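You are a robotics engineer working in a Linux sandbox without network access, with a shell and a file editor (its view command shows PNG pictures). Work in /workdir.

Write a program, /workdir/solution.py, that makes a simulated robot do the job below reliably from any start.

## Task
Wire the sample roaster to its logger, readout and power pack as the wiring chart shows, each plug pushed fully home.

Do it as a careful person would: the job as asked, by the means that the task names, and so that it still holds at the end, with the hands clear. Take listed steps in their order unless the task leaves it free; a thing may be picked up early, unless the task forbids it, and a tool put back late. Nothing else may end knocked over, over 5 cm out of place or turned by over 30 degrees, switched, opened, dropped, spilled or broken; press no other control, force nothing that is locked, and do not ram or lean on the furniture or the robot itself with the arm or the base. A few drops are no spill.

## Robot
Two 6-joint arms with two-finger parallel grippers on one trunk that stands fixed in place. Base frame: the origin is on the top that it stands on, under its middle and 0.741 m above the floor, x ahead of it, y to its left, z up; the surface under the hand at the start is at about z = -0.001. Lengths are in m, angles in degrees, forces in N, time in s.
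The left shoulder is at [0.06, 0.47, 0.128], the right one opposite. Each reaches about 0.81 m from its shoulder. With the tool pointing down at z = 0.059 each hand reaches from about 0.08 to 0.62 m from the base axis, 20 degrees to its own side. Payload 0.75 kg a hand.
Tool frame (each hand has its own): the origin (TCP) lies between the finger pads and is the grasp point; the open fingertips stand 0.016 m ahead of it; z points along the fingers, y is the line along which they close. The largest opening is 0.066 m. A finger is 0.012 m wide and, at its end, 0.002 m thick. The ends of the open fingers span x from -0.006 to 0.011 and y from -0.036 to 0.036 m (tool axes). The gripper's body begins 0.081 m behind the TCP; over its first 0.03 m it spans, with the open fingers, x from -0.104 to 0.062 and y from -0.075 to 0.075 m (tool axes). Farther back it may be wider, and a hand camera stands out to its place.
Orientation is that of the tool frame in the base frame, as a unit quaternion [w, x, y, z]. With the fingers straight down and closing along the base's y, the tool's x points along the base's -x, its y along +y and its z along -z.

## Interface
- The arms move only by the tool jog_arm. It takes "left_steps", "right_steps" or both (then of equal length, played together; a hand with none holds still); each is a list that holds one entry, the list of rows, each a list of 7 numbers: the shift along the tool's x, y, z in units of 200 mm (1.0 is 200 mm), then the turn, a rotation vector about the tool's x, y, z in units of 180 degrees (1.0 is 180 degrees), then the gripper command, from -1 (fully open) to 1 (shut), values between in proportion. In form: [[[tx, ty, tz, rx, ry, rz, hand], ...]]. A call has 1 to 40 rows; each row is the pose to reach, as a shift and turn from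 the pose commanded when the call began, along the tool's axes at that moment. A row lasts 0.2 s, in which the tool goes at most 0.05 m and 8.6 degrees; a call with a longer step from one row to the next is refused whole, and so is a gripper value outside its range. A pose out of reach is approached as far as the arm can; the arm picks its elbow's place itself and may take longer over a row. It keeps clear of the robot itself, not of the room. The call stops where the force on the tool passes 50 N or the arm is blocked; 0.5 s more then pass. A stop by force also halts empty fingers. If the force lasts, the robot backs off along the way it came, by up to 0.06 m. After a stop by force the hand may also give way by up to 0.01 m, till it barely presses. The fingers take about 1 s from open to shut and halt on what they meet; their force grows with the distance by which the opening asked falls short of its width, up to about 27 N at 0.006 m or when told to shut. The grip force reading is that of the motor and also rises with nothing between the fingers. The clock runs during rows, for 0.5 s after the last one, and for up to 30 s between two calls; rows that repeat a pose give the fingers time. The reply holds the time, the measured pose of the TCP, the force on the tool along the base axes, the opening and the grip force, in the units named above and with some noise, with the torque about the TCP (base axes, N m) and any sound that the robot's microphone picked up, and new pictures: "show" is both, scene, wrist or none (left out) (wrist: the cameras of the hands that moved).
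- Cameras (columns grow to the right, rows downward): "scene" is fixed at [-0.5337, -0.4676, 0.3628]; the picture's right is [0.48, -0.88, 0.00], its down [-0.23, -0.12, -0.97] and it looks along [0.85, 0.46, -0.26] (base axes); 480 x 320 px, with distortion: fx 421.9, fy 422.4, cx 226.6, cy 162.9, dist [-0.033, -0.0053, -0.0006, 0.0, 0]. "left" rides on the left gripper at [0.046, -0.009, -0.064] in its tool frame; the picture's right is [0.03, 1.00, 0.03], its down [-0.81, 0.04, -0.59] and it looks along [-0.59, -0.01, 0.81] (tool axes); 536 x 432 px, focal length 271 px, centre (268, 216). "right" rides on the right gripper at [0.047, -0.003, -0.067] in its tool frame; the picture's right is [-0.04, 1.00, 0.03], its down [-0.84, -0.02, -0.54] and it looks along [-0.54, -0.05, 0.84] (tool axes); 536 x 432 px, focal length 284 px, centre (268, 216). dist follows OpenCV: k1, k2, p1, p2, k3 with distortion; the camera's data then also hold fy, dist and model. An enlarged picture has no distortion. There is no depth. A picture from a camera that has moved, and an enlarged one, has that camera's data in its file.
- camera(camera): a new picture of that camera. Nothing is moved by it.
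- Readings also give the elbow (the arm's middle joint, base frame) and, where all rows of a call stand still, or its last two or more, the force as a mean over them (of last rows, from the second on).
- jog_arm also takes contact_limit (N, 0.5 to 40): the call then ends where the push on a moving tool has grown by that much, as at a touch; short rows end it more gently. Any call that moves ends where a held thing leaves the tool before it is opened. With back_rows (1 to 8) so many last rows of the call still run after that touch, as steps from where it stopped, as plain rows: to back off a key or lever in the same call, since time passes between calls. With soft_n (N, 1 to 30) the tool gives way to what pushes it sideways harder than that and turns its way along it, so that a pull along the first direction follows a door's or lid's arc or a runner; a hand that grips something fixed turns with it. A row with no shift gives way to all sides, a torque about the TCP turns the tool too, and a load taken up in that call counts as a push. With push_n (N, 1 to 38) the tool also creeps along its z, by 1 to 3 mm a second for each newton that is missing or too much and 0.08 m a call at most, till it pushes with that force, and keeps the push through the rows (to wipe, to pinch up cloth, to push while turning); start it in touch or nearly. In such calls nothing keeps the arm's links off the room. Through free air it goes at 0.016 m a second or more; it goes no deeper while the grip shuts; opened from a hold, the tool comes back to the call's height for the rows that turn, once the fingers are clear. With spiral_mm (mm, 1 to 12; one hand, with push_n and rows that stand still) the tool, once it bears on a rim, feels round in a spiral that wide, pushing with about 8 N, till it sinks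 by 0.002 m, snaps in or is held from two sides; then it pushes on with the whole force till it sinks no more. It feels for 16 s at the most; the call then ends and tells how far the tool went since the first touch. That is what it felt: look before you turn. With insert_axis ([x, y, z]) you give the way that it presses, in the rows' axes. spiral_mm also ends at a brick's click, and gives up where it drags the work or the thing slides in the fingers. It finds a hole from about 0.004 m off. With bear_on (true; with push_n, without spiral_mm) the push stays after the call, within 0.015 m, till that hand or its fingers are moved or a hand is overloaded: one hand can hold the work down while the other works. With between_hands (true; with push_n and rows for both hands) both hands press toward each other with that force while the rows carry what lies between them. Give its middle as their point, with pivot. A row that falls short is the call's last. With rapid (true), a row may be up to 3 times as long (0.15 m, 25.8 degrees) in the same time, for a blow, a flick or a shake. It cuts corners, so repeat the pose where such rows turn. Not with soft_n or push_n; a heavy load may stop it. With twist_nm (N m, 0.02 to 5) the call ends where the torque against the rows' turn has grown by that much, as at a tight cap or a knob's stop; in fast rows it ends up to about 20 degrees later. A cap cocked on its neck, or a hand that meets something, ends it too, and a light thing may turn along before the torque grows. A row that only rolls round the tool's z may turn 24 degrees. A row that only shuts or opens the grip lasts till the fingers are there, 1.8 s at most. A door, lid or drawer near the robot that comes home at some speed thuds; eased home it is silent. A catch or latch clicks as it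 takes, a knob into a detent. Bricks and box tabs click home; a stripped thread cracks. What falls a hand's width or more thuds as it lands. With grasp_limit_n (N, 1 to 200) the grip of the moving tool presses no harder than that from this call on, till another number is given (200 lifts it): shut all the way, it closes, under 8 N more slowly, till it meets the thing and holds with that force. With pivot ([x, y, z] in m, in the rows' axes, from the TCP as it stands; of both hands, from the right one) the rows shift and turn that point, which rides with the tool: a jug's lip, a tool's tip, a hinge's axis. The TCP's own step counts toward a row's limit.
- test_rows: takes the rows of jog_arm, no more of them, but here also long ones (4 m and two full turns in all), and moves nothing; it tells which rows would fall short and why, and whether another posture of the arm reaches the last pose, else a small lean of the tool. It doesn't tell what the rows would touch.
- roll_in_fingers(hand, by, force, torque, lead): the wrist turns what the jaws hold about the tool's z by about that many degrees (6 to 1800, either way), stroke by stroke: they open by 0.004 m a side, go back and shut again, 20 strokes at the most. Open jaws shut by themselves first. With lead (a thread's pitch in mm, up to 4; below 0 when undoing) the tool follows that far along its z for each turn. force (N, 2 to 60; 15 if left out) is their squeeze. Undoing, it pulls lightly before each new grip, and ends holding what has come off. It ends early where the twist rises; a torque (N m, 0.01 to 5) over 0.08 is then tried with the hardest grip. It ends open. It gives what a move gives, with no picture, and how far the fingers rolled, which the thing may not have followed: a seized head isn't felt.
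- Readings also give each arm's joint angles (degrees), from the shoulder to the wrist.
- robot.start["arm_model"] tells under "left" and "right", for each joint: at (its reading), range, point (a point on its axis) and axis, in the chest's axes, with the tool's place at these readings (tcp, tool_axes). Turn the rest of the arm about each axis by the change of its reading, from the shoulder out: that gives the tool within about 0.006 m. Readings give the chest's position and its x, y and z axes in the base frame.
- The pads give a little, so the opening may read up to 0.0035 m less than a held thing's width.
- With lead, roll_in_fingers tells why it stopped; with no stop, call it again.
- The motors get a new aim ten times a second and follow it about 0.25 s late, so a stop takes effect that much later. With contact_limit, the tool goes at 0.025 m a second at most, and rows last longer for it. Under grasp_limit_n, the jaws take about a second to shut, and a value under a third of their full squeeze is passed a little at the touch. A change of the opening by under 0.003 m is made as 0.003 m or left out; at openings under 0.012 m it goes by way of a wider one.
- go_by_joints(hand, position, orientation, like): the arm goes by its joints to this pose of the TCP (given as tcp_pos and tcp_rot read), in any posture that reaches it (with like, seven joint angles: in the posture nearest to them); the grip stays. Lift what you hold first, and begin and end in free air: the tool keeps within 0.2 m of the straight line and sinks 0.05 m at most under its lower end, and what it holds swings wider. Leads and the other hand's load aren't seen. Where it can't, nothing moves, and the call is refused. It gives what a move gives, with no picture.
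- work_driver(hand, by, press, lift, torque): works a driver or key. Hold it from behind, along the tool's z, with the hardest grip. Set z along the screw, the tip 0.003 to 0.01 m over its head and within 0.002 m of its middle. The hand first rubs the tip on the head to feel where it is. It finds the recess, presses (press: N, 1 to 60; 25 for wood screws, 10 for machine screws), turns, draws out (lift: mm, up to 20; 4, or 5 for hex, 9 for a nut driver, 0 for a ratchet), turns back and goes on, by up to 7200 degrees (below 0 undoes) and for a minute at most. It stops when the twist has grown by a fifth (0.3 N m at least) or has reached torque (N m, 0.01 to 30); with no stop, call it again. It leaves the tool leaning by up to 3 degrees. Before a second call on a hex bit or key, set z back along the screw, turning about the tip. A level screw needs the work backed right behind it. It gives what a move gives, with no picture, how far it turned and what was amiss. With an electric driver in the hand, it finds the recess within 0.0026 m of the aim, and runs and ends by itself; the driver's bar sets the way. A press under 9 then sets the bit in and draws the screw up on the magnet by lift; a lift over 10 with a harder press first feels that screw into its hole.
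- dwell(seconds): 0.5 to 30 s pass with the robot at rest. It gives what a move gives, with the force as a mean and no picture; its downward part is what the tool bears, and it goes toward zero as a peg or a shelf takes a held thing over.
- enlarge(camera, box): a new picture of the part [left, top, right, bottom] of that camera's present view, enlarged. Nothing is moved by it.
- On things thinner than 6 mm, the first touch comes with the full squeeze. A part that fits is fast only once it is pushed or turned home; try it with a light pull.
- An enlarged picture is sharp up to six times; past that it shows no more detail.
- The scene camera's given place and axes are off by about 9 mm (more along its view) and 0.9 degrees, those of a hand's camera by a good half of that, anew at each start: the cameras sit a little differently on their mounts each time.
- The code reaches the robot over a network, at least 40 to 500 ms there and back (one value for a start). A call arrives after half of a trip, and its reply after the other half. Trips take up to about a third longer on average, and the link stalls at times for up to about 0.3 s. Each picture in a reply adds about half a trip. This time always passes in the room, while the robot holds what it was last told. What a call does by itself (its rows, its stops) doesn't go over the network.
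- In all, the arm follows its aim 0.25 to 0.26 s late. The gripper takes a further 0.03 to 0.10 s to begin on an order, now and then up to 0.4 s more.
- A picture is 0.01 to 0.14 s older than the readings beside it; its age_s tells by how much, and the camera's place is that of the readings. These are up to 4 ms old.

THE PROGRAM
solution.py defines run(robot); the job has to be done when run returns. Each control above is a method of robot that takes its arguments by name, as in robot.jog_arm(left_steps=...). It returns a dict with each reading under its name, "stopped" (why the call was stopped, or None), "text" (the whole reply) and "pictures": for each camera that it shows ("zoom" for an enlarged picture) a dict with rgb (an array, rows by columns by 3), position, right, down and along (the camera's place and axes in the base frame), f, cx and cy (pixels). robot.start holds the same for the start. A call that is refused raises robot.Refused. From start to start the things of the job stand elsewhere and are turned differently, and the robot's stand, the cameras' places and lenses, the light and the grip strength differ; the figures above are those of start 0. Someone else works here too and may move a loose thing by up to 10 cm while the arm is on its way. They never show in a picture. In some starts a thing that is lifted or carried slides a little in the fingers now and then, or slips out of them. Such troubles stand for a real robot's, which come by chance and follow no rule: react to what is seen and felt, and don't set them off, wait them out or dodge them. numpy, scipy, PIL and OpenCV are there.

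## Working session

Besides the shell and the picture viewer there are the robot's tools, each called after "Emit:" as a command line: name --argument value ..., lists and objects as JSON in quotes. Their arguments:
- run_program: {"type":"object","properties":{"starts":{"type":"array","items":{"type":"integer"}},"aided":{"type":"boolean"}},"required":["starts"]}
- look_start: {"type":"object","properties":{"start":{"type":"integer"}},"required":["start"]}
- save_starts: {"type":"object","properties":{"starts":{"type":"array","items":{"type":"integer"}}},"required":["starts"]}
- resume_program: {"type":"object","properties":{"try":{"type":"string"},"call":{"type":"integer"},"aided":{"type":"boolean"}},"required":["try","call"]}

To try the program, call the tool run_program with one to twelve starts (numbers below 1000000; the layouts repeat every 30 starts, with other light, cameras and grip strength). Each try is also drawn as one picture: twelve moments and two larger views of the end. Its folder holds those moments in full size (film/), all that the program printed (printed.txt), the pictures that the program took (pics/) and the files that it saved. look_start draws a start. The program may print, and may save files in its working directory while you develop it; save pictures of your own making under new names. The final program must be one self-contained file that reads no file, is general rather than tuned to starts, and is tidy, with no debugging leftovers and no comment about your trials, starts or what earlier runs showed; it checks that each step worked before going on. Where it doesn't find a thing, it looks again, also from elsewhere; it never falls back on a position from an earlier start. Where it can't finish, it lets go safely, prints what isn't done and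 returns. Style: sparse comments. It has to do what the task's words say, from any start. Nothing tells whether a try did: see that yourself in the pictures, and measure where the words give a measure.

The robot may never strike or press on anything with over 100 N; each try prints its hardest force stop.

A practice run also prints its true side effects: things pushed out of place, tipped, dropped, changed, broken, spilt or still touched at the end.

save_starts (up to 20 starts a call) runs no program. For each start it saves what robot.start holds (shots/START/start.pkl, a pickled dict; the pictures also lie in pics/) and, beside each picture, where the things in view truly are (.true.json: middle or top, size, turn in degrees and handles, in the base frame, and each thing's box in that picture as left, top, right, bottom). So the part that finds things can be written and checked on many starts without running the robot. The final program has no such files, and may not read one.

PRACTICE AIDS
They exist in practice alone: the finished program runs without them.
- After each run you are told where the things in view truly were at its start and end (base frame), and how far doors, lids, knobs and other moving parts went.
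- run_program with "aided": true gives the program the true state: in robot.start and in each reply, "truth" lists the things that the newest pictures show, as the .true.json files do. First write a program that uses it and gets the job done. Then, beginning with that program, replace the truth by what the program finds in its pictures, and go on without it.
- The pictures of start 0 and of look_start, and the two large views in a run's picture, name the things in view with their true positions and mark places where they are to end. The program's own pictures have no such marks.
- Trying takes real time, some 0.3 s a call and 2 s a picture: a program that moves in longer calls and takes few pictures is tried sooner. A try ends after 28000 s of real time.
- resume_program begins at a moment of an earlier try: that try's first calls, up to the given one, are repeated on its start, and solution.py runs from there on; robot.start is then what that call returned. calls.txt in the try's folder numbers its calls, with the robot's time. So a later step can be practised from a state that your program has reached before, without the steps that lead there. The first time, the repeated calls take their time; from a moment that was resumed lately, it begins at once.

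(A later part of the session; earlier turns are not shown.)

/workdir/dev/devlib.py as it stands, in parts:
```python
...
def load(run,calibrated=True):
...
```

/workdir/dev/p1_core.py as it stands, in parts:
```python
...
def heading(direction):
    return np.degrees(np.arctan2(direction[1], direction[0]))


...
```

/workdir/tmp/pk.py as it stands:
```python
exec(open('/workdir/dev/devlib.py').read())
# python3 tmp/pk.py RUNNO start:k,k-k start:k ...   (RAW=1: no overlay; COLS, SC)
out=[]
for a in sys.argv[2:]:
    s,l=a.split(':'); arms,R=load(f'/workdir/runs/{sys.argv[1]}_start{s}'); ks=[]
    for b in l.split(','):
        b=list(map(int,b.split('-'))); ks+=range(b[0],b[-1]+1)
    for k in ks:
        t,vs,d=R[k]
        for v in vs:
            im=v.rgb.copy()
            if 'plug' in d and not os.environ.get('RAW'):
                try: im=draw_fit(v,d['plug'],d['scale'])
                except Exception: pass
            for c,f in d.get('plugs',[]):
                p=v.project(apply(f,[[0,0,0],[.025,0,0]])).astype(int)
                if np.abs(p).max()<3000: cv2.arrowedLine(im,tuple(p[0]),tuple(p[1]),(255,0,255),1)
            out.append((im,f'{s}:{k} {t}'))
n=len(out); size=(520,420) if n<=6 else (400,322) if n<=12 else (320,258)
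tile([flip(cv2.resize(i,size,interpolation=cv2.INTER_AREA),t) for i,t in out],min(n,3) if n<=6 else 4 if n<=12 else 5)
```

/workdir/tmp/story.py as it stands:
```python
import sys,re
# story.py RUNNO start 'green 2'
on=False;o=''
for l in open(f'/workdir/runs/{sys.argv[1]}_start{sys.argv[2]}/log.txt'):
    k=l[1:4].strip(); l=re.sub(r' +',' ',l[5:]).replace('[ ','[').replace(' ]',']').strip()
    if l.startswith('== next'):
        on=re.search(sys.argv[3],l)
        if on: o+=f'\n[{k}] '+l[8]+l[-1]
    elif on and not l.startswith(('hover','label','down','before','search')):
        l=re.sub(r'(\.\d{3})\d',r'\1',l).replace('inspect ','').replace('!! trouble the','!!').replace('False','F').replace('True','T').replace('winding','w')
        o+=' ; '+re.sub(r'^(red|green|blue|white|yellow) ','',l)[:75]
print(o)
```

Emit:
run_program --starts '[133,134,139,140,142,143,144,145,146,147,148,149]' --aided true

```text
start 133: the program ran to its end; ended at 716 s after 369 calls; force stops 3, the hardest at 51 N; side effects: none; picture: runs/021_start133/film.png
truly, at the start (base frame, m): red lead middle [0.35, 0.009, -0.007]; red plug middle [0.36, 0.242, -0.004], turned -1.0 degrees; red plug middle [0.319, -0.221, -0.003], turned 164.0 degrees; yellow lead middle [0.157, -0.119, -0.008]; yellow plug middle [0.108, 0.108, -0.004], turned 14.0 degrees; yellow plug middle [0.206, -0.342, -0.004], turned -145.0 degrees; green lead middle [0.46, -0.047, -0.008]; green plug middle [0.456, 0.146, -0.004], turned -3.0 degrees; green plug middle [0.453, -0.238, -0.004], turned 162.0 degrees; blue lead middle [0.392, -0.134, -0.008]; blue plug middle [0.383, 0.036, -0.004], turned 3.0 degrees; blue plug middle [0.399, -0.305, -0.004], turned -177.0 degrees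; white lead middle [0.323, -0.24, -0.008]; white plug middle [0.327, -0.042, -0.004], turned 8.0 degrees; white plug middle [0.303, -0.436, -0.004], turned -164.0 degrees; wiring chart middle [0.649, -0.105, 0.153], turned -85.0 degrees
truly, at the end (base frame, m): red lead middle [0.348, 0.118, 0.003]; red plug middle [0.462, -0.008, 0.021], turned -86.0 degrees; yellow lead middle [0.35, 0.08, 0.004]; yellow plug middle [0.465, -0.048, 0.022], turned -87.0 degrees; green lead middle [0.357, 0.087, 0.004]; green plug middle [0.455, 0.155, 0.021], turned -86.0 degrees; green plug middle [0.459, 0.033, 0.021], turned -85.0 degrees; blue lead middle [0.39, -0.18, 0.005]; blue plug middle [0.466, -0.089, 0.021], turned -87.0 degrees; blue plug middle [0.478, -0.258, 0.021], turned -86.0 degrees; white lead middle [0.394, -0.266, 0.007]; white plug middle [0.469, -0.13, 0.022], turned -87.0 degrees; white plug middle [0.488, -0.388, 0.021], turned -86.0 degrees; tube cap middle [0.233, 0.359, -0.003], turned -130.0 degrees; tube cap middle [0.289, 0.498, -0.003], turned -48.0 degrees; tube cap middle [0.179, 0.479, -0.003], turned -46.0 degrees

start 134: the program ran to its end; ended at 949 s after 500 calls; force stops 2, the hardest at 58 N; side effects: none; picture: runs/021_start134/film.png
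truly, at the start (base frame, m): red lead middle [0.272, -0.131, 0.002]; red plug middle [0.336, 0.092, 0.006], turned -11.0 degrees; red plug middle [0.222, -0.356, 0.006], turned -179.0 degrees; yellow lead middle [0.192, -0.037, 0.002]; yellow plug middle [0.217, 0.183, 0.006], turned 15.0 degrees; yellow plug middle [0.081, -0.235, 0.006], turned 154.0 degrees; green lead middle [0.367, -0.017, 0.002]; green plug middle [0.41, 0.172, 0.006], turned -13.0 degrees; green plug middle [0.323, -0.208, 0.006], turned 167.0 degrees; blue lead middle [0.36, -0.123, 0.004]; blue plug middle [0.347, 0.049, 0.006], turned 0.0 degrees; blue plug middle [0.359, -0.293, 0.006], turned 170.0 degrees; white lead middle [0.265, -0.024, 0.003]; white plug middle [0.33, 0.159, 0.006], turned -34.0 degrees; white plug middle [0.27, -0.223, 0.007], turned -173.0 degrees; wiring chart middle [0.564, -0.194, 0.166], turned -101.0 degrees
truly, at the end (base frame, m): red lead middle [0.32, 0.118, 0.015]; red plug middle [0.401, -0.036, 0.034], turned -100.0 degrees; yellow lead middle [0.311, 0.07, 0.016]; yellow plug middle [0.393, -0.08, 0.034], turned -99.0 degrees; green lead middle [0.318, 0.083, 0.017]; green plug middle [0.429, 0.118, 0.034], turned -100.0 degrees; green plug middle [0.409, 0.007, 0.034], turned -100.0 degrees; blue lead middle [0.286, -0.215, 0.023]; blue plug middle [0.382, -0.123, 0.033], turned -96.0 degrees; blue plug middle [0.353, -0.286, 0.033], turned -98.0 degrees; white lead middle [0.273, -0.262, 0.021]; white plug middle [0.376, -0.165, 0.034], turned -19.0 degrees; white plug middle [0.331, -0.413, 0.034], turned 67.0 degrees; tube cap middle [0.252, 0.508, 0.007], turned -147.0 degrees; lot block middle [0.263, 0.715, 0.021], turned -70.0 degrees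; dust cover middle [0.365, 0.699, 0.029], turned -93.0 degrees

start 139: the program ran to its end; ended at 634 s after 349 calls; force stops 2, the hardest at 50 N; side effects: none; picture: runs/021_start139/film.png
truly, at the start (base frame, m): red lead middle [0.261, 0.042, -0.003]; red plug middle [0.341, 0.244, 0.001], turned -52.0 degrees; red plug middle [0.223, -0.187, 0.001], turned 172.0 degrees; yellow lead middle [0.306, -0.108, -0.002]; yellow plug middle [0.354, 0.118, 0.001], turned -3.0 degrees; yellow plug middle [0.251, -0.335, 0.001], turned 168.0 degrees; green lead middle [0.313, -0.073, -0.003]; green plug middle [0.32, 0.12, 0.001], turned -7.0 degrees; green plug middle [0.303, -0.267, 0.001], turned 172.0 degrees; blue lead middle [0.329, -0.195, -0.001]; blue plug middle [0.292, -0.031, 0.002], turned 16.0 degrees; blue plug middle [0.335, -0.356, 0.001], turned 167.0 degrees; white lead middle [0.154, -0.029, -0.003]; white plug middle [0.076, 0.149, 0.001], turned 46.0 degrees; white plug middle [0.21, -0.219, 0.001], turned -151.0 degrees; wiring chart middle [0.582, -0.2, 0.157], turned -96.0 degrees
truly, at the end (base frame, m): red lead middle [0.32, 0.118, 0.011]; red plug middle [0.441, 0.237, 0.028], turned -96.0 degrees; red plug middle [0.411, -0.027, 0.028], turned -96.0 degrees; yellow lead middle [0.313, 0.073, 0.008]; yellow plug middle [0.435, 0.183, 0.028], turned -96.0 degrees; yellow plug middle [0.406, -0.07, 0.028], turned -96.0 degrees; green lead middle [0.321, 0.078, 0.01]; green plug middle [0.43, 0.13, 0.028], turned -97.0 degrees; green plug middle [0.415, 0.015, 0.028], turned -96.0 degrees; blue lead middle [0.312, -0.171, 0.01]; blue plug middle [0.399, -0.112, 0.028], turned -97.0 degrees; blue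 plug middle [0.381, -0.277, 0.028], turned -100.0 degrees; white lead middle [0.296, -0.281, 0.01]; white plug middle [0.395, -0.155, 0.028], turned -96.0 degrees; white plug middle [0.368, -0.408, 0.028], turned -96.0 degrees; tube cap middle [0.312, 0.346, 0.002], turned -97.0 degrees

start 140: the program ran to its end; ended at 885 s after 465 calls; force stops 4, the hardest at 54 N; side effects: none; picture: runs/021_start140/film.png
truly, at the start (base frame, m): red lead middle [0.363, 0.022, -0.004]; red plug middle [0.45, 0.223, -0.001], turned -59.0 degrees; red plug middle [0.315, -0.206, 0.0], turned 168.0 degrees; yellow lead middle [0.286, 0.025, -0.005]; yellow plug middle [0.348, 0.236, -0.001], turned -47.0 degrees; yellow plug middle [0.21, -0.176, -0.001], turned 131.0 degrees; green lead middle [0.363, -0.103, -0.003]; green plug middle [0.33, 0.087, -0.001], turned 7.0 degrees; green plug middle [0.398, -0.294, -0.001], turned -172.0 degrees; blue lead middle [0.452, -0.256, -0.004]; blue plug middle [0.434, -0.088, -0.001], turned 17.0 degrees; blue plug middle [0.46, -0.425, -0.001], turned -167.0 degrees; white lead middle [0.333, -0.189, -0.005]; white plug middle [0.309, 0.01, -0.001], turned 2.0 degrees; white plug middle [0.374, -0.386, -0.001], turned -167.0 degrees; tube cap middle [0.396, 0.332, 0.0], turned -87.0 degrees
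truly, at the end (base frame, m): red lead middle [0.371, 0.074, 0.009]; red plug middle [0.466, -0.046, 0.025], turned -90.0 degrees; yellow lead middle [0.36, 0.041, 0.008]; yellow plug middle [0.472, 0.168, 0.025], turned -91.0 degrees; yellow plug middle [0.466, -0.087, 0.025], turned -90.0 degrees; green lead middle [0.373, 0.037, 0.008]; green plug middle [0.472, 0.116, 0.025], turned -91.0 degrees; green plug middle [0.466, -0.005, 0.025], turned -91.0 degrees; blue lead middle [0.38, -0.214, 0.009]; blue plug middle [0.463, -0.128, 0.025], turned -90.0 degrees; blue plug middle [0.462, -0.297, 0.025], turned -90.0 degrees; white lead middle [0.377, -0.3, 0.01]; white plug middle [0.463, -0.169, 0.025], turned -91.0 degrees; white plug middle [0.461, -0.427, 0.025], turned -91.0 degrees

start 142: the program ran to its end; ended at 1779 s after 900 calls; force stops 0; side effects: none; picture: runs/021_start142/film.png
truly, at the start (base frame, m): red lead middle [0.278, 0.121, -0.007]; red plug middle [0.385, 0.297, -0.003], turned -81.0 degrees; red plug middle [0.271, -0.108, -0.003], turned -171.0 degrees; yellow lead middle [0.189, 0.037, -0.007]; yellow plug middle [0.217, -0.19, -0.003], turned -158.0 degrees; green lead middle [0.324, -0.066, -0.007]; green plug middle [0.383, 0.119, -0.003], turned -17.0 degrees; green plug middle [0.266, -0.252, -0.003], turned 163.0 degrees; blue lead middle [0.382, -0.181, -0.007]; blue plug middle [0.382, -0.013, -0.003], turned -5.0 degrees; blue plug middle [0.405, -0.347, -0.003], turned -179.0 degrees; white lead middle [0.365, -0.161, -0.004]; white plug middle [0.305, 0.017, -0.002], turned 47.0 degrees; white plug middle [0.311, -0.34, -0.003], turned 135.0 degrees; wiring chart middle [0.605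, -0.152, 0.157], turned -94.0 degrees; tube cap middle [0.435, 0.366, -0.002], turned -98.0 degrees
truly, at the end (base frame, m): red lead middle [0.4, 0.066, 0.018]; red plug middle [0.452, 0.252, 0.023], turned -93.0 degrees; red plug middle [0.431, -0.012, 0.023], turned -95.0 degrees; yellow lead middle [0.329, 0.075, 0.006]; yellow plug middle [0.449, 0.2, 0.024], turned -94.0 degrees; yellow plug middle [0.428, -0.054, 0.024], turned -94.0 degrees; green lead middle [0.397, 0.019, 0.02]; green plug middle [0.444, 0.146, 0.023], turned -92.0 degrees; blue lead middle [0.336, -0.155, 0.005]; blue plug middle [0.422, -0.096, 0.022], turned -94.0 degrees; blue plug middle [0.408, -0.262, 0.022], turned -100.0 degrees; white lead middle [0.381, -0.213, 0.02]; white plug middle [0.401, -0.392, 0.024], turned -100.0 degrees; white plug middle [0.415, -0.12, 0.002], turned -120.0 degrees; tube cap middle [0.208, 0.4, -0.002], turned -96.0 degrees; tube cap middle [0.199, 0.46, -0.002], turned -131.0 degrees
Not done: the red plug for socket 1 from the left is not known to be fully home.
Not done: the yellow plug for socket 2 from the left is not known to be fully home.
Not done: the green plug for socket 3 from the left is not known to be fully home.
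Not done: the green plug for socket 4 from the left is not known to be fully home.
Not done: the red plug for socket 5 from the left is not known to be fully home.
Not done: the yellow plug for socket 6 from the left is not known to be fully home.
Not done: the blue plug for socket 7 from the left is not known to be fully home.
Not done: the white plug for socket 8 from the left is not plugged in.
Not done: the blue plug for socket 9 from the left is not known to be fully home.
Not done: the white plug for socket 10 from the left is not known to be fully home.

start 143: the program ran to its end; ended at 1110 s after 551 calls; force stops 1, the hardest at 53 N; side effects: none; picture: runs/021_start143/film.png
truly, at the start (base frame, m): red lead middle [0.283, -0.054, -0.007]; red plug middle [0.27, -0.288, -0.003], turned 177.0 degrees; yellow lead middle [0.167, -0.106, -0.007]; yellow plug middle [0.149, 0.123, -0.003], turned 5.0 degrees; green lead middle [0.374, -0.125, -0.007]; green plug middle [0.317, 0.052, -0.003], turned 38.0 degrees; green plug middle [0.371, -0.317, -0.003], turned -179.0 degrees; blue lead middle [0.319, -0.23, -0.005]; blue plug middle [0.33, -0.058, -0.003], turned -3.0 degrees; blue plug middle [0.309, -0.401, -0.002], turned 178.0 degrees; white lead middle [0.31, -0.309, -0.006]; white plug middle [0.243, -0.12, -0.003], turned 17.0 degrees; white plug middle [0.388, -0.496, -0.003], turned -160.0 degrees; tube cap middle [0.376, 0.361, -0.001], turned -96.0 degrees; tube cap middle [0.455, 0.351, -0.001], turned -102.0 degrees; slate display stand middle [0.437, 0.616, 0.007], turned -89.0 degrees
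truly, at the end (base frame, m): red lead middle [0.347, -0.017, 0.009]; red plug middle [0.43, 0.153, 0.024], turned -91.0 degrees; red plug middle [0.424, -0.113, 0.024], turned -89.0 degrees; yellow lead middle [0.316, -0.025, 0.007]; yellow plug middle [0.429, 0.099, 0.024], turned -91.0 degrees; yellow plug middle [0.423, -0.156, 0.024], turned -91.0 degrees; green lead middle [0.339, -0.029, 0.008]; green plug middle [0.428, 0.045, 0.024], turned -92.0 degrees; green plug middle [0.424, -0.07, 0.024], turned -90.0 degrees; blue lead middle [0.366, -0.248, 0.022]; blue plug middle [0.42, -0.199, 0.024], turned -92.0 degrees; blue plug middle [0.417, -0.366, 0.024], turned -92.0 degrees; white lead middle [0.333, -0.38, 0.007]; white plug middle [0.419, -0.242, 0.023], turned -91.0 degrees; white plug middle [0.414, -0.495, 0.024], turned -92.0 degrees; tube cap middle [0.166, 0.391, -0.001], turned -140.0 degrees

start 144: the program ran to its end; ended at 876 s after 439 calls; force stops 6, the hardest at 57 N; side effects: none; picture: runs/021_start144/film.png
truly, at the start (base frame, m): red lead middle [0.308, -0.11, 0.004]; red plug middle [0.39, 0.098, 0.005], turned -29.0 degrees; red plug middle [0.337, -0.329, 0.005], turned -157.0 degrees; yellow lead middle [0.249, -0.144, 0.001]; yellow plug middle [0.21, 0.078, 0.005], turned -7.0 degrees; yellow plug middle [0.217, -0.353, 0.005], turned 148.0 degrees; green lead middle [0.464, -0.047, 0.002]; green plug middle [0.43, 0.144, 0.005], turned 13.0 degrees; green plug middle [0.47, -0.237, 0.005], turned 153.0 degrees; blue lead middle [0.383, -0.237, 0.001]; blue plug middle [0.352, -0.078, 0.005], turned -19.0 degrees; blue plug middle [0.433, -0.397, 0.005], turned -174.0 degrees;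 white lead middle [0.285, -0.215, 0.002]; white plug middle [0.277, -0.023, 0.006], turned 32.0 degrees; white plug middle [0.269, -0.411, 0.005], turned -157.0 degrees; slate display stand middle [0.365, 0.602, 0.015], turned -85.0 degrees
truly, at the end (base frame, m): red lead middle [0.363, 0.011, 0.014]; red plug middle [0.458, 0.152, 0.032], turned -84.0 degrees; red plug middle [0.481, -0.113, 0.032], turned -85.0 degrees; yellow lead middle [0.365, -0.035, 0.013]; yellow plug middle [0.463, 0.099, 0.032], turned -85.0 degrees; yellow plug middle [0.485, -0.155, 0.032], turned -85.0 degrees; green lead middle [0.373, -0.031, 0.015]; green plug middle [0.468, 0.047, 0.031], turned -85.0 degrees; green plug middle [0.477, -0.07, 0.032], turned -85.0 degrees; blue lead middle [0.412, -0.291, 0.015]; blue plug middle [0.486, -0.197, 0.032], turned -85.0 degrees; blue plug middle [0.502, -0.364, 0.031], turned -85.0 degrees; white lead middle [0.416, -0.369, 0.014]; white plug middle [0.49, -0.239, 0.031], turned -85.0 degrees; white plug middle [0.514, -0.493, 0.031], turned -85.0 degrees; tube cap middle [0.187, 0.408, 0.007], turned -69.0 degrees

start 145: the program ran to its end; ended at 834 s after 430 calls; force stops 0; side effects: none; picture: runs/021_start145/film.png
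truly, at the start (base frame, m): red lead middle [0.381, -0.049, 0.002]; red plug middle [0.336, 0.18, 0.006], turned 20.0 degrees; red plug middle [0.376, -0.281, 0.006], turned 168.0 degrees; yellow lead middle [0.124, 0.031, 0.002]; yellow plug middle [0.224, 0.219, 0.006], turned -45.0 degrees; yellow plug middle [0.172, -0.17, 0.006], turned -130.0 degrees; green lead middle [0.408, 0.011, 0.002]; green plug middle [0.422, 0.2, 0.006], turned 18.0 degrees; green plug middle [0.437, -0.175, 0.006], turned -155.0 degrees; blue lead middle [0.255, -0.164, 0.004]; blue plug middle [0.292, -0.031, 0.006], turned -68.0 degrees; blue plug middle [0.327, -0.31, 0.006], turned -138.0 degrees; white lead middle [0.335, -0.099, 0.002]; white plug middle [0.315, 0.083, 0.006], turned 44.0 degrees; white plug middle [0.272, -0.287, 0.006], turned 160.0 degrees; wiring chart middle [0.61, -0.137, 0.166], turned -93.0 degrees
truly, at the end (base frame, m): red lead middle [0.336, 0.14, 0.014]; red plug middle [0.435, 0.002, 0.033], turned -93.0 degrees; yellow lead middle [0.333, 0.099, 0.014]; yellow plug middle [0.432, -0.041, 0.033], turned -93.0 degrees; green lead middle [0.34, 0.109, 0.016]; green plug middle [0.446, 0.16, 0.033], turned -94.0 degrees; green plug middle [0.437, 0.045, 0.033], turned -93.0 degrees; blue lead middle [0.338, -0.161, 0.017]; blue plug middle [0.427, -0.083, 0.033], turned -94.0 degrees; blue plug middle [0.417, -0.25, 0.033], turned -93.0 degrees; white lead middle [0.331, -0.25, 0.013]; white plug middle [0.425, -0.126, 0.033], turned -94.0 degrees; white plug middle [0.409, -0.38, 0.033], turned -94.0 degrees; tube cap middle [0.227, 0.409, 0.008], turned -106.0 degrees; tube cap middle [0.232, 0.485, 0.008], turned -54.0 degrees; tube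 cap middle [0.329, 0.45, 0.008], turned -61.0 degrees

start 146: the program ran to its end; ended at 782 s after 456 calls; force stops 2, the hardest at 59 N; side effects: none; picture: runs/021_start146/film.png
truly, at the start (base frame, m): red lead middle [0.257, 0.039, 0.002]; red plug middle [0.291, 0.261, 0.006], turned -33.0 degrees; red plug middle [0.23, -0.19, 0.006], turned -177.0 degrees; yellow lead middle [0.284, -0.081, 0.004]; yellow plug middle [0.363, 0.134, 0.007], turned -17.0 degrees; yellow plug middle [0.263, -0.311, 0.006], turned 177.0 degrees; green lead middle [0.337, 0.022, 0.002]; green plug middle [0.324, 0.216, 0.006], turned 4.0 degrees; green plug middle [0.351, -0.172, 0.006], turned -176.0 degrees; blue lead middle [0.323, -0.153, 0.002]; blue plug middle [0.322, 0.019, 0.006], turned 0.0 degrees; blue plug middle [0.323, -0.324, 0.006], turned -180.0 degrees; white lead middle [0.189, -0.178, 0.002]; white plug middle [0.167, 0.013, 0.006], turned 35.0 degrees; white plug middle [0.201, -0.369, 0.006], turned -143.0 degrees; wiring chart middle [0.571, -0.16, 0.152], turned -97.0 degrees
truly, at the end (base frame, m): red lead middle [0.307, 0.144, 0.016]; red plug middle [0.428, 0.261, 0.033], turned -96.0 degrees; red plug middle [0.4, -0.003, 0.033], turned -96.0 degrees; yellow lead middle [0.302, 0.082, 0.014]; yellow plug middle [0.423, 0.208, 0.033], turned -95.0 degrees; yellow plug middle [0.396, -0.046, 0.033], turned -95.0 degrees; green lead middle [0.31, 0.11, 0.016]; green plug middle [0.417, 0.155, 0.033], turned -96.0 degrees; green plug middle [0.404, 0.039, 0.033], turned -96.0 degrees; blue lead middle [0.324, -0.129, 0.025]; blue plug middle [0.389, -0.088, 0.033], turned -96.0 degrees; blue plug middle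 [0.372, -0.253, 0.033], turned -100.0 degrees; white lead middle [0.286, -0.251, 0.015]; white plug middle [0.385, -0.131, 0.033], turned -96.0 degrees; white plug middle [0.36, -0.384, 0.033], turned -96.0 degrees; tube cap middle [0.221, 0.436, 0.007], turned -67.0 degrees

start 147: the program ran to its end; ended at 822 s after 470 calls; force stops 0; side effects: none; picture: runs/021_start147/film.png
truly, at the start (base frame, m): red lead middle [0.307, -0.151, -0.003]; red plug middle [0.286, 0.063, 0.001], turned 48.0 degrees; red plug middle [0.266, -0.378, 0.001], turned 172.0 degrees; yellow lead middle [0.126, -0.017, -0.003]; yellow plug middle [0.173, 0.211, 0.001], turned -5.0 degrees; yellow plug middle [0.067, -0.242, 0.001], turned 174.0 degrees; green lead middle [0.364, 0.011, -0.003]; green plug middle [0.379, 0.202, 0.001], turned -5.0 degrees; green plug middle [0.344, -0.18, 0.001], turned 160.0 degrees; blue lead middle [0.26, -0.213, -0.003]; blue plug middle [0.279, -0.043, 0.001], turned -7.0 degrees; blue plug middle [0.24, -0.383, 0.001], turned 175.0 degrees; white lead middle [0.253, -0.146, -0.001]; white plug middle [0.226, 0.051, 0.001], turned 21.0 degrees; white plug middle [0.288, -0.344, 0.002], turned -166.0 degrees; wiring chart middle [0.546, -0.224, 0.149], turned -105.0 degrees
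truly, at the end (base frame, m): red lead middle [0.321, 0.086, 0.007]; red plug middle [0.458, 0.195, 0.027], turned -104.0 degrees; red plug middle [0.389, -0.061, 0.027], turned -105.0 degrees; yellow lead middle [0.308, 0.051, 0.009]; yellow plug middle [0.445, 0.145, 0.027], turned -104.0 degrees; yellow plug middle [0.379, -0.101, 0.027], turned -104.0 degrees; green lead middle [0.319, 0.061, 0.012]; green plug middle [0.433, 0.095, 0.027], turned -105.0 degrees; green plug middle [0.4, -0.021, 0.027], turned -104.0 degrees; blue lead middle [0.271, -0.187, 0.009]; blue plug middle [0.367, -0.14, 0.027], turned -107.0 degrees; blue plug middle [0.325, -0.303, 0.027], turned -108.0 degrees; white lead middle [0.242, -0.29, 0.009]; white plug middle [0.357, -0.181, 0.027], turned -105.0 degrees; white plug middle [0.293, -0.43, 0.027], turned -105.0 degrees; tube cap middle [0.383, 0.42, 0.002], turned -146.0 degrees

start 148: the program ran to its end; ended at 812 s after 473 calls; force stops 0; side effects: none; picture: runs/021_start148/film.png
truly, at the start (base frame, m): red lead middle [0.289, -0.043, -0.004]; red plug middle [0.367, 0.159, 0.0], turned 20.0 degrees; red plug middle [0.233, -0.255, 0.0], turned -176.0 degrees; yellow lead middle [0.204, 0.014, -0.004]; yellow plug middle [0.224, 0.247, 0.0], turned -5.0 degrees; yellow plug middle [0.183, -0.218, 0.0], turned 175.0 degrees; green lead middle [0.414, -0.02, -0.004]; green plug middle [0.431, 0.154, 0.0], turned 38.0 degrees; green plug middle [0.405, -0.201, 0.0], turned -155.0 degrees; blue lead middle [0.344, -0.195, -0.004]; blue plug middle [0.374, -0.027, 0.0], turned -16.0 degrees; blue plug middle [0.333, -0.364, 0.0], turned 175.0 degrees; white lead middle [0.2, -0.175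, -0.002]; white plug middle [0.238, 0.007, 0.001], turned -48.0 degrees; white plug middle [0.258, -0.361, 0.0], turned -146.0 degrees; wiring chart middle [0.61, -0.177, 0.15], turned -96.0 degrees
truly, at the end (base frame, m): red lead middle [0.356, 0.117, 0.007]; red plug middle [0.476, 0.231, 0.026], turned -96.0 degrees; red plug middle [0.444, -0.032, 0.026], turned -96.0 degrees; yellow lead middle [0.348, 0.07, 0.008]; yellow plug middle [0.471, 0.18, 0.026], turned -96.0 degrees; yellow plug middle [0.439, -0.073, 0.026], turned -96.0 degrees; green lead middle [0.357, 0.083, 0.01]; green plug middle [0.465, 0.129, 0.026], turned -96.0 degrees; green plug middle [0.448, 0.009, 0.026], turned -96.0 degrees; blue lead middle [0.341, -0.188, 0.009]; blue plug middle [0.432, -0.113, 0.026], turned -97.0 degrees; blue plug middle [0.414, -0.281, 0.025], turned -96.0 degrees; white lead middle [0.33, -0.278, 0.01]; white plug middle [0.428, -0.154, 0.026], turned -98.0 degrees; white plug middle [0.4, -0.41, 0.025], turned -96.0 degrees; tube cap middle [0.24, 0.37, 0.001], turned -48.0 degrees

start 149: the program ran to its end; ended at 1014 s after 483 calls; force stops 1, the hardest at 56 N; side effects: none; picture: runs/021_start149/film.png
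truly, at the start (base frame, m): red lead middle [0.312, 0.005, 0.002]; red plug middle [0.354, 0.235, 0.006], turned -10.0 degrees; red plug middle [0.27, -0.226, 0.006], turned 170.0 degrees; yellow lead middle [0.284, -0.078, 0.005]; yellow plug middle [0.273, 0.112, 0.007], turned 3.0 degrees; yellow plug middle [0.21, -0.288, 0.006], turned 146.0 degrees; green lead middle [0.389, 0.044, 0.002]; green plug middle [0.429, 0.227, 0.006], turned -11.0 degrees; green plug middle [0.338, -0.129, 0.006], turned 159.0 degrees; blue lead middle [0.327, -0.147, 0.002]; blue plug middle [0.347, 0.023, 0.006], turned -12.0 degrees; blue plug middle [0.333, -0.318, 0.006], turned -175.0 degrees; white lead middle [0.247, -0.035, 0.002]; white plug middle [0.232, 0.16, 0.006], turned 23.0 degrees; white plug middle [0.203, -0.225, 0.006], turned 152.0 degrees; wiring chart middle [0.568, -0.141, 0.157], turned -99.0 degrees
truly, at the end (base frame, m): red lead middle [0.314, 0.136, 0.014]; red plug middle [0.437, 0.255, 0.033], turned -96.0 degrees; red plug middle [0.406, -0.008, 0.033], turned -97.0 degrees; yellow lead middle [0.323, 0.089, 0.015]; yellow plug middle [0.431, 0.202, 0.033], turned -96.0 degrees; yellow plug middle [0.401, -0.051, 0.033], turned -96.0 degrees; green lead middle [0.325, 0.107, 0.015]; green plug middle [0.425, 0.149, 0.032], turned -97.0 degrees; green plug middle [0.411, 0.034, 0.033], turned -96.0 degrees; blue lead middle [0.304, -0.158, 0.015]; blue plug middle [0.394, -0.093, 0.032], turned -97.0 degrees; blue plug middle [0.376, -0.259, 0.033], turned -97.0 degrees; white lead middle [0.29, -0.255, 0.015]; white plug middle [0.39, -0.136, 0.033], turned -97.0 degrees; white plug middle [0.362, -0.389, 0.032], turned -97.0 degrees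; tube cap middle [0.222, 0.478, 0.007], turned -95.0 degrees
```

```bash
cd /workdir && cp -r dev old/dev_v5a; python3 -W ignore tmp/ov.py 021 | sed 's/\[~[0-9]*\(blocked\|force\)\]//g' | cut -c1-900
```

```text
133:s g2P g2. g3. b8. b6. r0.s r4.. w9. w7. y1L y1. y5. ++++++++++
134: b8P b8^. b6. g2R g2T w9[~43left][!43 r-notthere]sss g2Lss w9..... r0.s r4^T r4. g2. g3^T w7. g3. y1. y5.(body) ++++++++++
139: b8. r0. r4^. b6. g2.s y1T g3^T g3. y1.s y5. w9.s w7. ++++++++++
140:s g2[!14 the left arm cannot reach a pose] b8P g2. b8. g3^. b6^T w9^Ts b6T b6. r0T r0L r0.s r4. w9. w7.. y1...ss y5. ++++++++++
142: b8P b8. r0. w9L w9L w9L w9L w9L w9T w9L w9Tss b6. r4. g2^. w9L g3. w9[!118 notdown] w7^L w7. w9^T[!137 l-notthere][!137 l-notthere] y1. w9^?[!152 the right hand has met something]L y5... w9?[~166left][!166 the right hand has met something]s w9?..[~173left][!173 the right hand has met something]s w9?...[!182 the right hand has met something]L w9?...[!191 the right hand has met something]L w9?......?..[!202 r-notthere](behind)(body)[~211pop](behind)ss w7P[!220 the fingers do not hold the white plug] w7[!223 nohand] w7[!225 nohand] w7[!227 nohand] w7[!229 nohand] w7[!231 nohand] w7[!233 nohand] w7[!235 nohand] w7[!237 nohand] w7[!239 nohand] w7[!241 nohand] w7[!243 nohand] w7[!245 nohand] w7[!247 nohand] w7[!249 nohand] w7[!251 nohand] w7R w7[!256 nohand] w7R w7[!261 nohand] w7[!263 nohand] w7[!265 nohand] w7[!267 nohand] w7[!269 nohand] w7[!271 nohand] w7[!273 nohand] w7[!275 nohand] 
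143:sss g2. g3. b8. w9. w7^T[!47 r-notthere] b6[!49 gone]s b6T w7^T[~57pop] b6[!62 hoverfit] b6L b6. r0[!79 gone] r0Ls r0. r4. w7[!103 gone]sss y1.ssss y5Lsss y5.s w7.(body) b8[!151 gone] b8[!155 hoverfit] b8L b8. ++++++++++
144:s g2L g2. g3^T b8. g3. b6. r0. r4. w9. w7. y1L y1.s y5. ++++++++++
145:sss g2Lss g2. b8. w9. g3. r0.s r4. w7. b6. y1. y5. ++++++++++
146: b8. b6. g2.. g3^T g3. y1L y1. y5. r0. r4. w9T w9... w7. ++++++++++
147: g2. b8T b8. g3. b6. w9R r0L w9T w9. r0. r4^T r4. w7. y1.s y5. ++++++++++
148: b8. b6. g2L g2. g3^T g3. r0L r0. r4. w9..... w7. y1. y5. ++++++++++
149: g2P b8. g2T b6. g2. g3^T g3. r0. r4^[!68 nohand] r4^[!70 nohand] y1. y5. r4^T r4.. w9L w9. w7. ++++++++++
```

View /workdir/runs/021_start142/film.png

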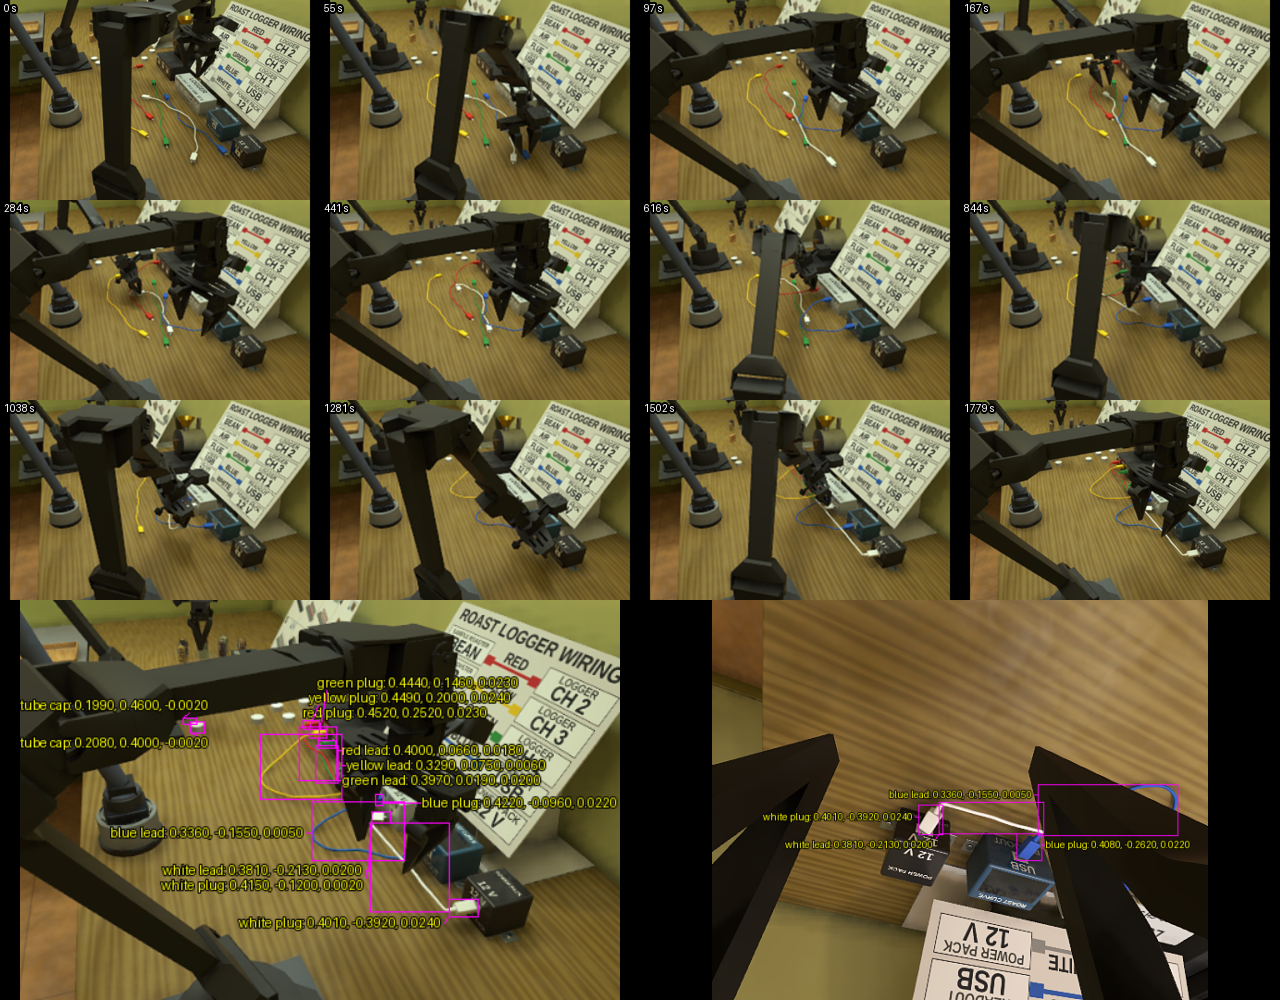

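```bash
cd /workdir && python3 tmp/story.py 021 142 'white' | head -18 | cut -c1-290; python3 -W ignore tmp/pk.py 021 142:32,37,42,47,62,74,100,108,116,119,133,146
```

```text
[31] w9 ; [0.309 0.037 -0.006] 103 0.92 d [-0.132 0.005] ; grip 1.27 left 25 0 T w -253 hind 0.0 ; miss [-0.5 -0.6 -0.6] ; shut 14.9 roll 0.0 ; spot ready -253 -76 0 ; lay down [0.286 0.025 -0.004] -80
[37] w9 ; [0.264 0.045 -0.003] -124 0.91 d [-0.176 0.007] ; grip 1.25 left 30 0 F w -120 hind 0.065 ; miss [-0.4 -0.1 1.] ; shut 14.9 roll 0.01 ; spot ready -120 0 0 ; lay down [0.288 0.058 -0.004] -4
[43] w9 ; [0.264 0.068 -0.003] -89 0.89 d [-0.179 0.008] ; grip 1.32 left 25 0 F w -85 hind 0.098 ; miss [-0.8 0.9 0.7] ; shut 14.9 roll 0.07 ; spot ready -85 0 0 ; lay down [0.288 0.052 -0.004] -4
[49] w9 ; [0.272 0.064 -0.003] -85 0.94 d [-0.17 0.007] ; grip 1.34 right 30 0.003 T w -81 hind 0.003 ; miss [-1. -0.3 -1.5] ; shut 14.9 roll 0.04 ; spot ready -81 0 0 ; lay down [0.286 0.023 -0.004] -4
[55] w9 ; [0.272 0.033 -0.003] -55 0.86 d [-0.167 0.008] ; grip 1.29 right 10 0.003 F w -51 hind 0.0 ; miss [0.1 0.2 0.1] ; shut 15.1 roll 0.14 ; spot ready -51 0 0 ; lay down [0.287 0.042 -0.004] -4
[61] w9 ; [0.275 0.044 -0.003] -60 0.88 d [-0.166 0.008] ; tow 0.21 9 left [0.049 0.035 0.] beyond 0.0 ; aside 84 -0.646030902230411 ; cord 2.9
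[66] w9 ; [0.299 0.086 -0.005] -88 0.8 d [-0.145 0.005] ; grip 1.08 left 25 0 F w -84 hind 0.0 ; miss [0.1 -1.4 -0.5] ; shut 14.9 roll -0.0 ; spot ready -89 0 0 ; lay down [0.288 0.047 -0.004] -4
[72] w9 ; [0.273 0.061 -0.003] -69 0.89 d [-0.169 0.008] ; tow 0.22 11 left [0.064 0.063 0.] beyond 0.0 ; aside 68 -0.358391782629146 ; cord 2.3
[101] w9 ; [0.305 0.149 -0.000] -106 0.99 d [-0.145 0.01] ; grip 1.18 left 25 0 F w -101 hind 0.041 ; miss [0.5 -0.3 -0.1] ; shut 14.9 roll 0.52 ; spot ready -101 0 0 ; lay down [0.214 0.066 -0.004] -4
[114] w9 ; [0.211 0.071 0.008] -30 0.88 d [-0.232 0.02] ; grip 0.03 right 25 0 F w -26 hind 0.0 ; miss [-2.3 1.8 3.] ; !! fingers do not get down beside the white plug
[120] w7 ; [0.319 -0.140 -0.004] -100 0.98 d [-0.109 0.007] ; snare 0.16 ; grip 1.22 right 25 0 T w 264 hind 0.0 ; miss [0.7 1.1 -0.2] ; shut 14.9 roll -0.0 ; spot ready 264 79 0 ; lay down [0.348 -0.158 -0.004] 75
[126] w7 ; [0.349 -0.161 -0.003] 127 0.88 d [-0.078 0.007] ; grip 1.21 right 10 0 F w 131 hind 0.0 ; miss [-1.1 0. 0.1] ; shut 15.1 roll -0.16 ; held [2.8 0.1 17.7] [-1.4 1.7 -0.2] 0.82 ; sight [0. 0.21 0.2] 0.97 ; advance [0.5 0.6 -0.2] for 0.1 -0.0 -0.1 ; f [-10. -2. -3.] [19. 13. 0.] [2
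[134] w9 ; [0.254 0.036 -0.003] -120 0.96 d [-0.186 0.008] ; snare 0.145 ; tow 0.4 15 left [0.02 -0.118 0.] beyond 0.0 ; aside 74 0.203895693797887 ; cord 2.7 ; !! left arm did not get where it was sent ; !! left arm did not get where it was sent
[146] w9 ; [0.305 -0.011 -0.003] -99 0.81 d [-0.132 0.008] ; snare 0.135 ; grip 0.41 right 25 0.003 F w -95 hind 0.124 ; miss [0.5 -0.2 0.] ; shut 14.9 roll -0.0 ; held [5.6 0.3 14.9] [1.4 -0.7 -0.9] 0.92 ; sight None 0.43 ; ~ 1048.5 ['stopped in row 8 (right hand): the arm was blocked; on
[160] w9 ; [0.342 -0.322 -0.004] -14 0.98 d [-0.073 0.007] ; grip 0.02 right 25 0 F w -10 hind 0.0 ; miss [0.2 -0.2 1.4] ; shut 14.9 roll -0.0 ; held [3.7 0.2 18.7] [-0.4 -0.2 -0.7] 0.89 ; sight None 0.31 ; ~ 1150.9 ['stopped in row 8 (right hand): the held thing left the tool; one ; !! ri
[167] w9 ; [0.384 -0.329 -0.003] 19 0.99 d [-0.031 0.008] ; grip 0.02 right 25 0 F w 23 hind 0.0 ; miss [-1. -0.1 0.3] ; shut 14.9 roll -0.0 ; held [2.3 0.2 18.] [-0.3 0.3 -0.4] 0.88 ; sight None 0.36 ; advance [0.3 10.9 1.7] for 0.1 -0.0 -0.0 ; advance [0. 6.7 -0.5] for 0.3 -0.0 -0.1 ; ~ 
[174] w9 ; [0.390 -0.334 -0.002] 11 1.0 d [-0.024 0.009] ; grip 0.5 right 25 0.003 F w 15 hind 0.0 ; miss [-1.1 -0.3 0.1] ; shut 15.3 roll 0.12 ; held [4.8 0.5 15.5] [3.9 3. -1.4] 0.88 ; sight None 0.29 ; advance [0.2 9.5 1.] for 0.1 -0.0 -0.1 ; advance [0.3 7.3 0.7] for 0.1 -0.1 -0.0 ; ad
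```

View /workdir/tmp/m.png

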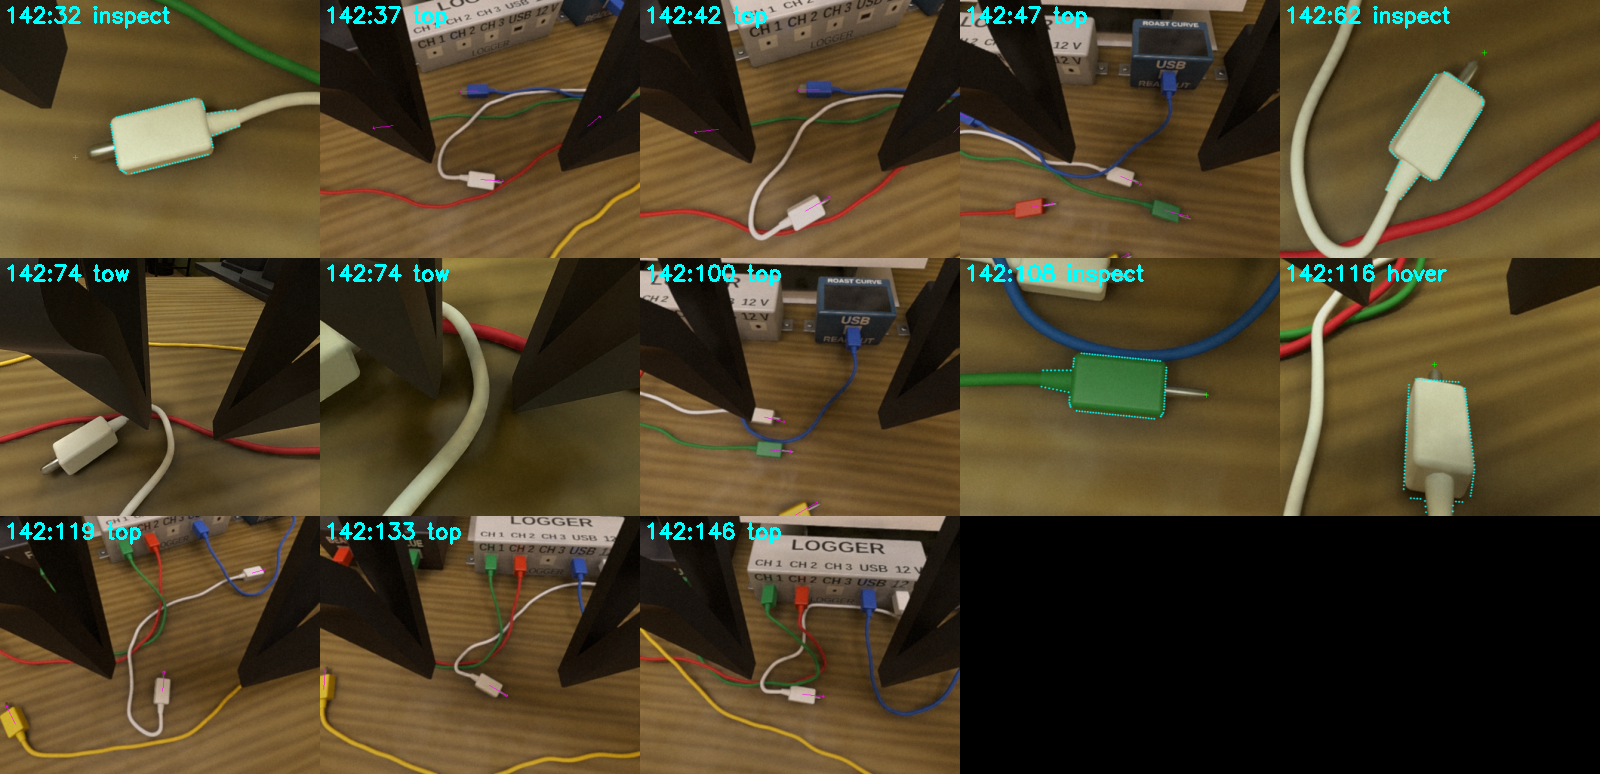

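```bash
cd /workdir && python3 -W ignore - <<'E'
exec(open('/workdir/dev/devlib.py').read())
arms,R=load('/workdir/runs/021_start142')
for k in (9,29,30,31):
    if R[k][0]=='top': print(k,[(f[:2,3].round(2),round(heading(f[:3,0]))) for c,f in R[k][2]['plugs'] if c=='white'])
E
python3 tmp/story.py 021 143 'white|blue' | head -8 | cut -c1-330;  python3 tmp/story.py 021 149 'red 4' | cut -c1-200; python3 tmp/story.py 021 140 'green 2' | head -2| cut -c1-300; python3 tmp/story.py 021 134 'white 9' | cut -c1-900
```

```text
9 [(array([ 0.31, -0.34]), -136), (array([0.3 , 0.01]), 136)]
30 [(array([0.3 , 0.01]), 136), (array([ 0.3 , -0.34]), -120), (array([0.31, 0.04]), 96)]
31 [(array([ 0.3 , -0.34]), -120), (array([0.31, 0.04]), 96)]

[28] b8 ; [0.306 -0.403 -0.004] -93 0.91 d [-0.122 0.008] ; grip 0.02 right 25 0 F w -92 hind 0.0 ; miss [-0.1 0.1 1.1] ; shut 15.2 roll -0.0 ; held [3.1 -1. 18.6] [0.4 -1.6 -0.6] 0.97 ; sight [0. -0.15 0.41] 0.99 ; advance [2. -0. -0.2] for 0.0 -0.0 -0.0 ; f [-14. -3. 0.] [22. 7. -6.] [32. 5. -7.] ; press 10 [5.7 -0.1 0.3] ; f 
[36] w9 ; [0.384 -0.498 -0.004] -70 0.98 d [-0.041 0.008] ; grip 0.09 right 20 0 F w -68 hind 0.0 ; miss [0.4 0.1 0.6] ; shut 15.2 roll -0.0 ; held [3. -1.1 17.8] [0.2 0.2 -0.6] 0.94 ; sight [0. 0.05 0.32] 0.97 ; advance [1.2 0.5 0.1] for 0.0 0.0 0.0 ; f [-13. 1. -2.] [22. -1. -3.] [33. -2. -8.] ; press 10 [6.9 -0.2 1.8] ; f [-2
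[44] w7 ; [0.256 -0.162 -0.005] 99 0.97 d [-0.18 0.007] ; snare 0.08 ; tow 0.25 23 right [-0.045 -0.205 0.] beyond 0.08 ; aside 0 None ; cord 2.2 ; ~ 271.0 ["stopped in row 19 (right hand): the force on the tool changed by  ; !! right arm did not get where it was sent
[48] b6 ; !! blue plug is no longer where it was
[50] b6 ; [0.283 -0.271 -0.006] 75 0.96 d [-0.15 0.007] ; tow 0.17 13 right [-0.02 -0.118 0.] beyond 0.0 ; aside 71 -0.467730541277376 ; cord 2.2
[54] w7 ; [0.257 -0.163 -0.005] 99 0.99 d [-0.18 0.008] ; snare 0.055 ; tow 0.25 26 right [0.029 -0.208 0.] beyond 0.055 ; aside 66 -0.880715151359636 ; cord 2.6 ; ~ 353.4 ['heard: pop']
[58] b6 ; [0.213 -0.376 0.005] 99 0.83 d [-0.216 0.018] ; grip 1.22 right 25 0 T w 101 hind 0.0 ; !! blue plug does not lie as it seemed to

[66] r4 ; [0.300 -0.136 0.005] -80 0.86 d [-0.11 0.006] ; snare 0.01 ; !! trouble no hand can get at the red plug
[68] r4 ; [0.300 -0.136 0.005] -80 0.87 d [-0.11 0.007] ; snare 0.01 ; !! trouble no hand can get at the red plug
[85] r4 ; [0.301 -0.136 0.005] -88 0.86 d [-0.109 0.006] ; snare 0.01 ; tow 0.11 5 right [0.001 0.09 0.] beyond 0.01 ; aside 72 0.135346063714065 ; cord 3.1
[89] r4 ; [0.304 -0.051 0.005] -79 0.96 d [-0.116 0.006] ; grip 0.02 right 25 0 F w -72 hind 0.0 ; miss [-1.2 0.7 1.5] ; shut 15.1 roll -0.0 ; held [2.8 0.8 19.] [-0.1 -0.4 0.1] 0.97 ; sight [0. -0.06

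[11] g2 ; [0.329 0.081 -0.001] 96 0.92 d [-0.151 0.006] ; grip 0.1 left 35 0 F w 98 hind 0.0 ; !! left arm cannot reach a pose

[39] w9 ; [0.270 -0.226 0.007] -83 0.85 d [-0.109 0.008] ; grip 0.22 right 25 -0.008 F w -73 hind 0.0 ; miss [-0.9 0.6 -0.6] ; shut 15.1 roll -0.0 ; ~ 248.6 ['stopped in row 23 (right hand): the held thing left the tool; one ; !! right arm did not get where it was sent
[55] w9 ; [0.322 -0.341 0.006] -57 0.77 d [-0.038 0.007] ; grip 0.1 right 25 0.003 F w -46 hind 0.0 ; miss [0.9 -1. 0.4] ; shut 11.2 roll 1.56 ; held [7.5 -0.1 15.3] [-0.2 -1.2 -0.6] 0.99 ; sight [0. 0.46 -0.53] 0.98 ; advance [-0.6 -0.1 0.3] for 0.0 0.0 -0.0 ; f [-25. 2. 9.] [32. 3. -13.] [34. 2. -11.] ; press 10 [-0.6 -0. 0.8] ; advance [-1.1 0.9 0.] for -0.7 0.1 -0.5 ; f [-24. -1. 6.] [33. 2. -12.] [34. 2. -11.] ; press 10 [-1.3 0.9 0.5] ; advance [-0.9 -0. -0.1] for -1.2 -0.5 -0.4 ; f [-34. -1. 18.] [32. 3. -12.] [34. 2. -11.] ; press 10 [-0.9 -0.1 0.] ; held [7.5 -0.1 15.3] [0. 0.5 -0.1] 1.0 ; sight [0. 0.24 0.84] 0.95 ; advance [-0.7 -0.8 -0.7] for 0.0 0.0 -0.0 ; f [-31. 1. 16.] [33. 10. -18.] [34. 2. -11.] ; press 10 [-0.6 -0.8 -0.7] ; advance [-1. -0.6 0.1] for -0.8 0.3 0.5 ; f [-12. 0. -3.] [25. 11. -13.] [34. 2. -11.] ; press 10 [2. -0.3 0.4] ; f [-16. -1. 3.] [26. 3. -6.] [35.
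```

```bash
cd /workdir && python3 -W ignore tmp/pk.py 021 143:44,47,54,57,59 149:66,67 134:39,42,43,44 140:12
```

```text
(no output)
```

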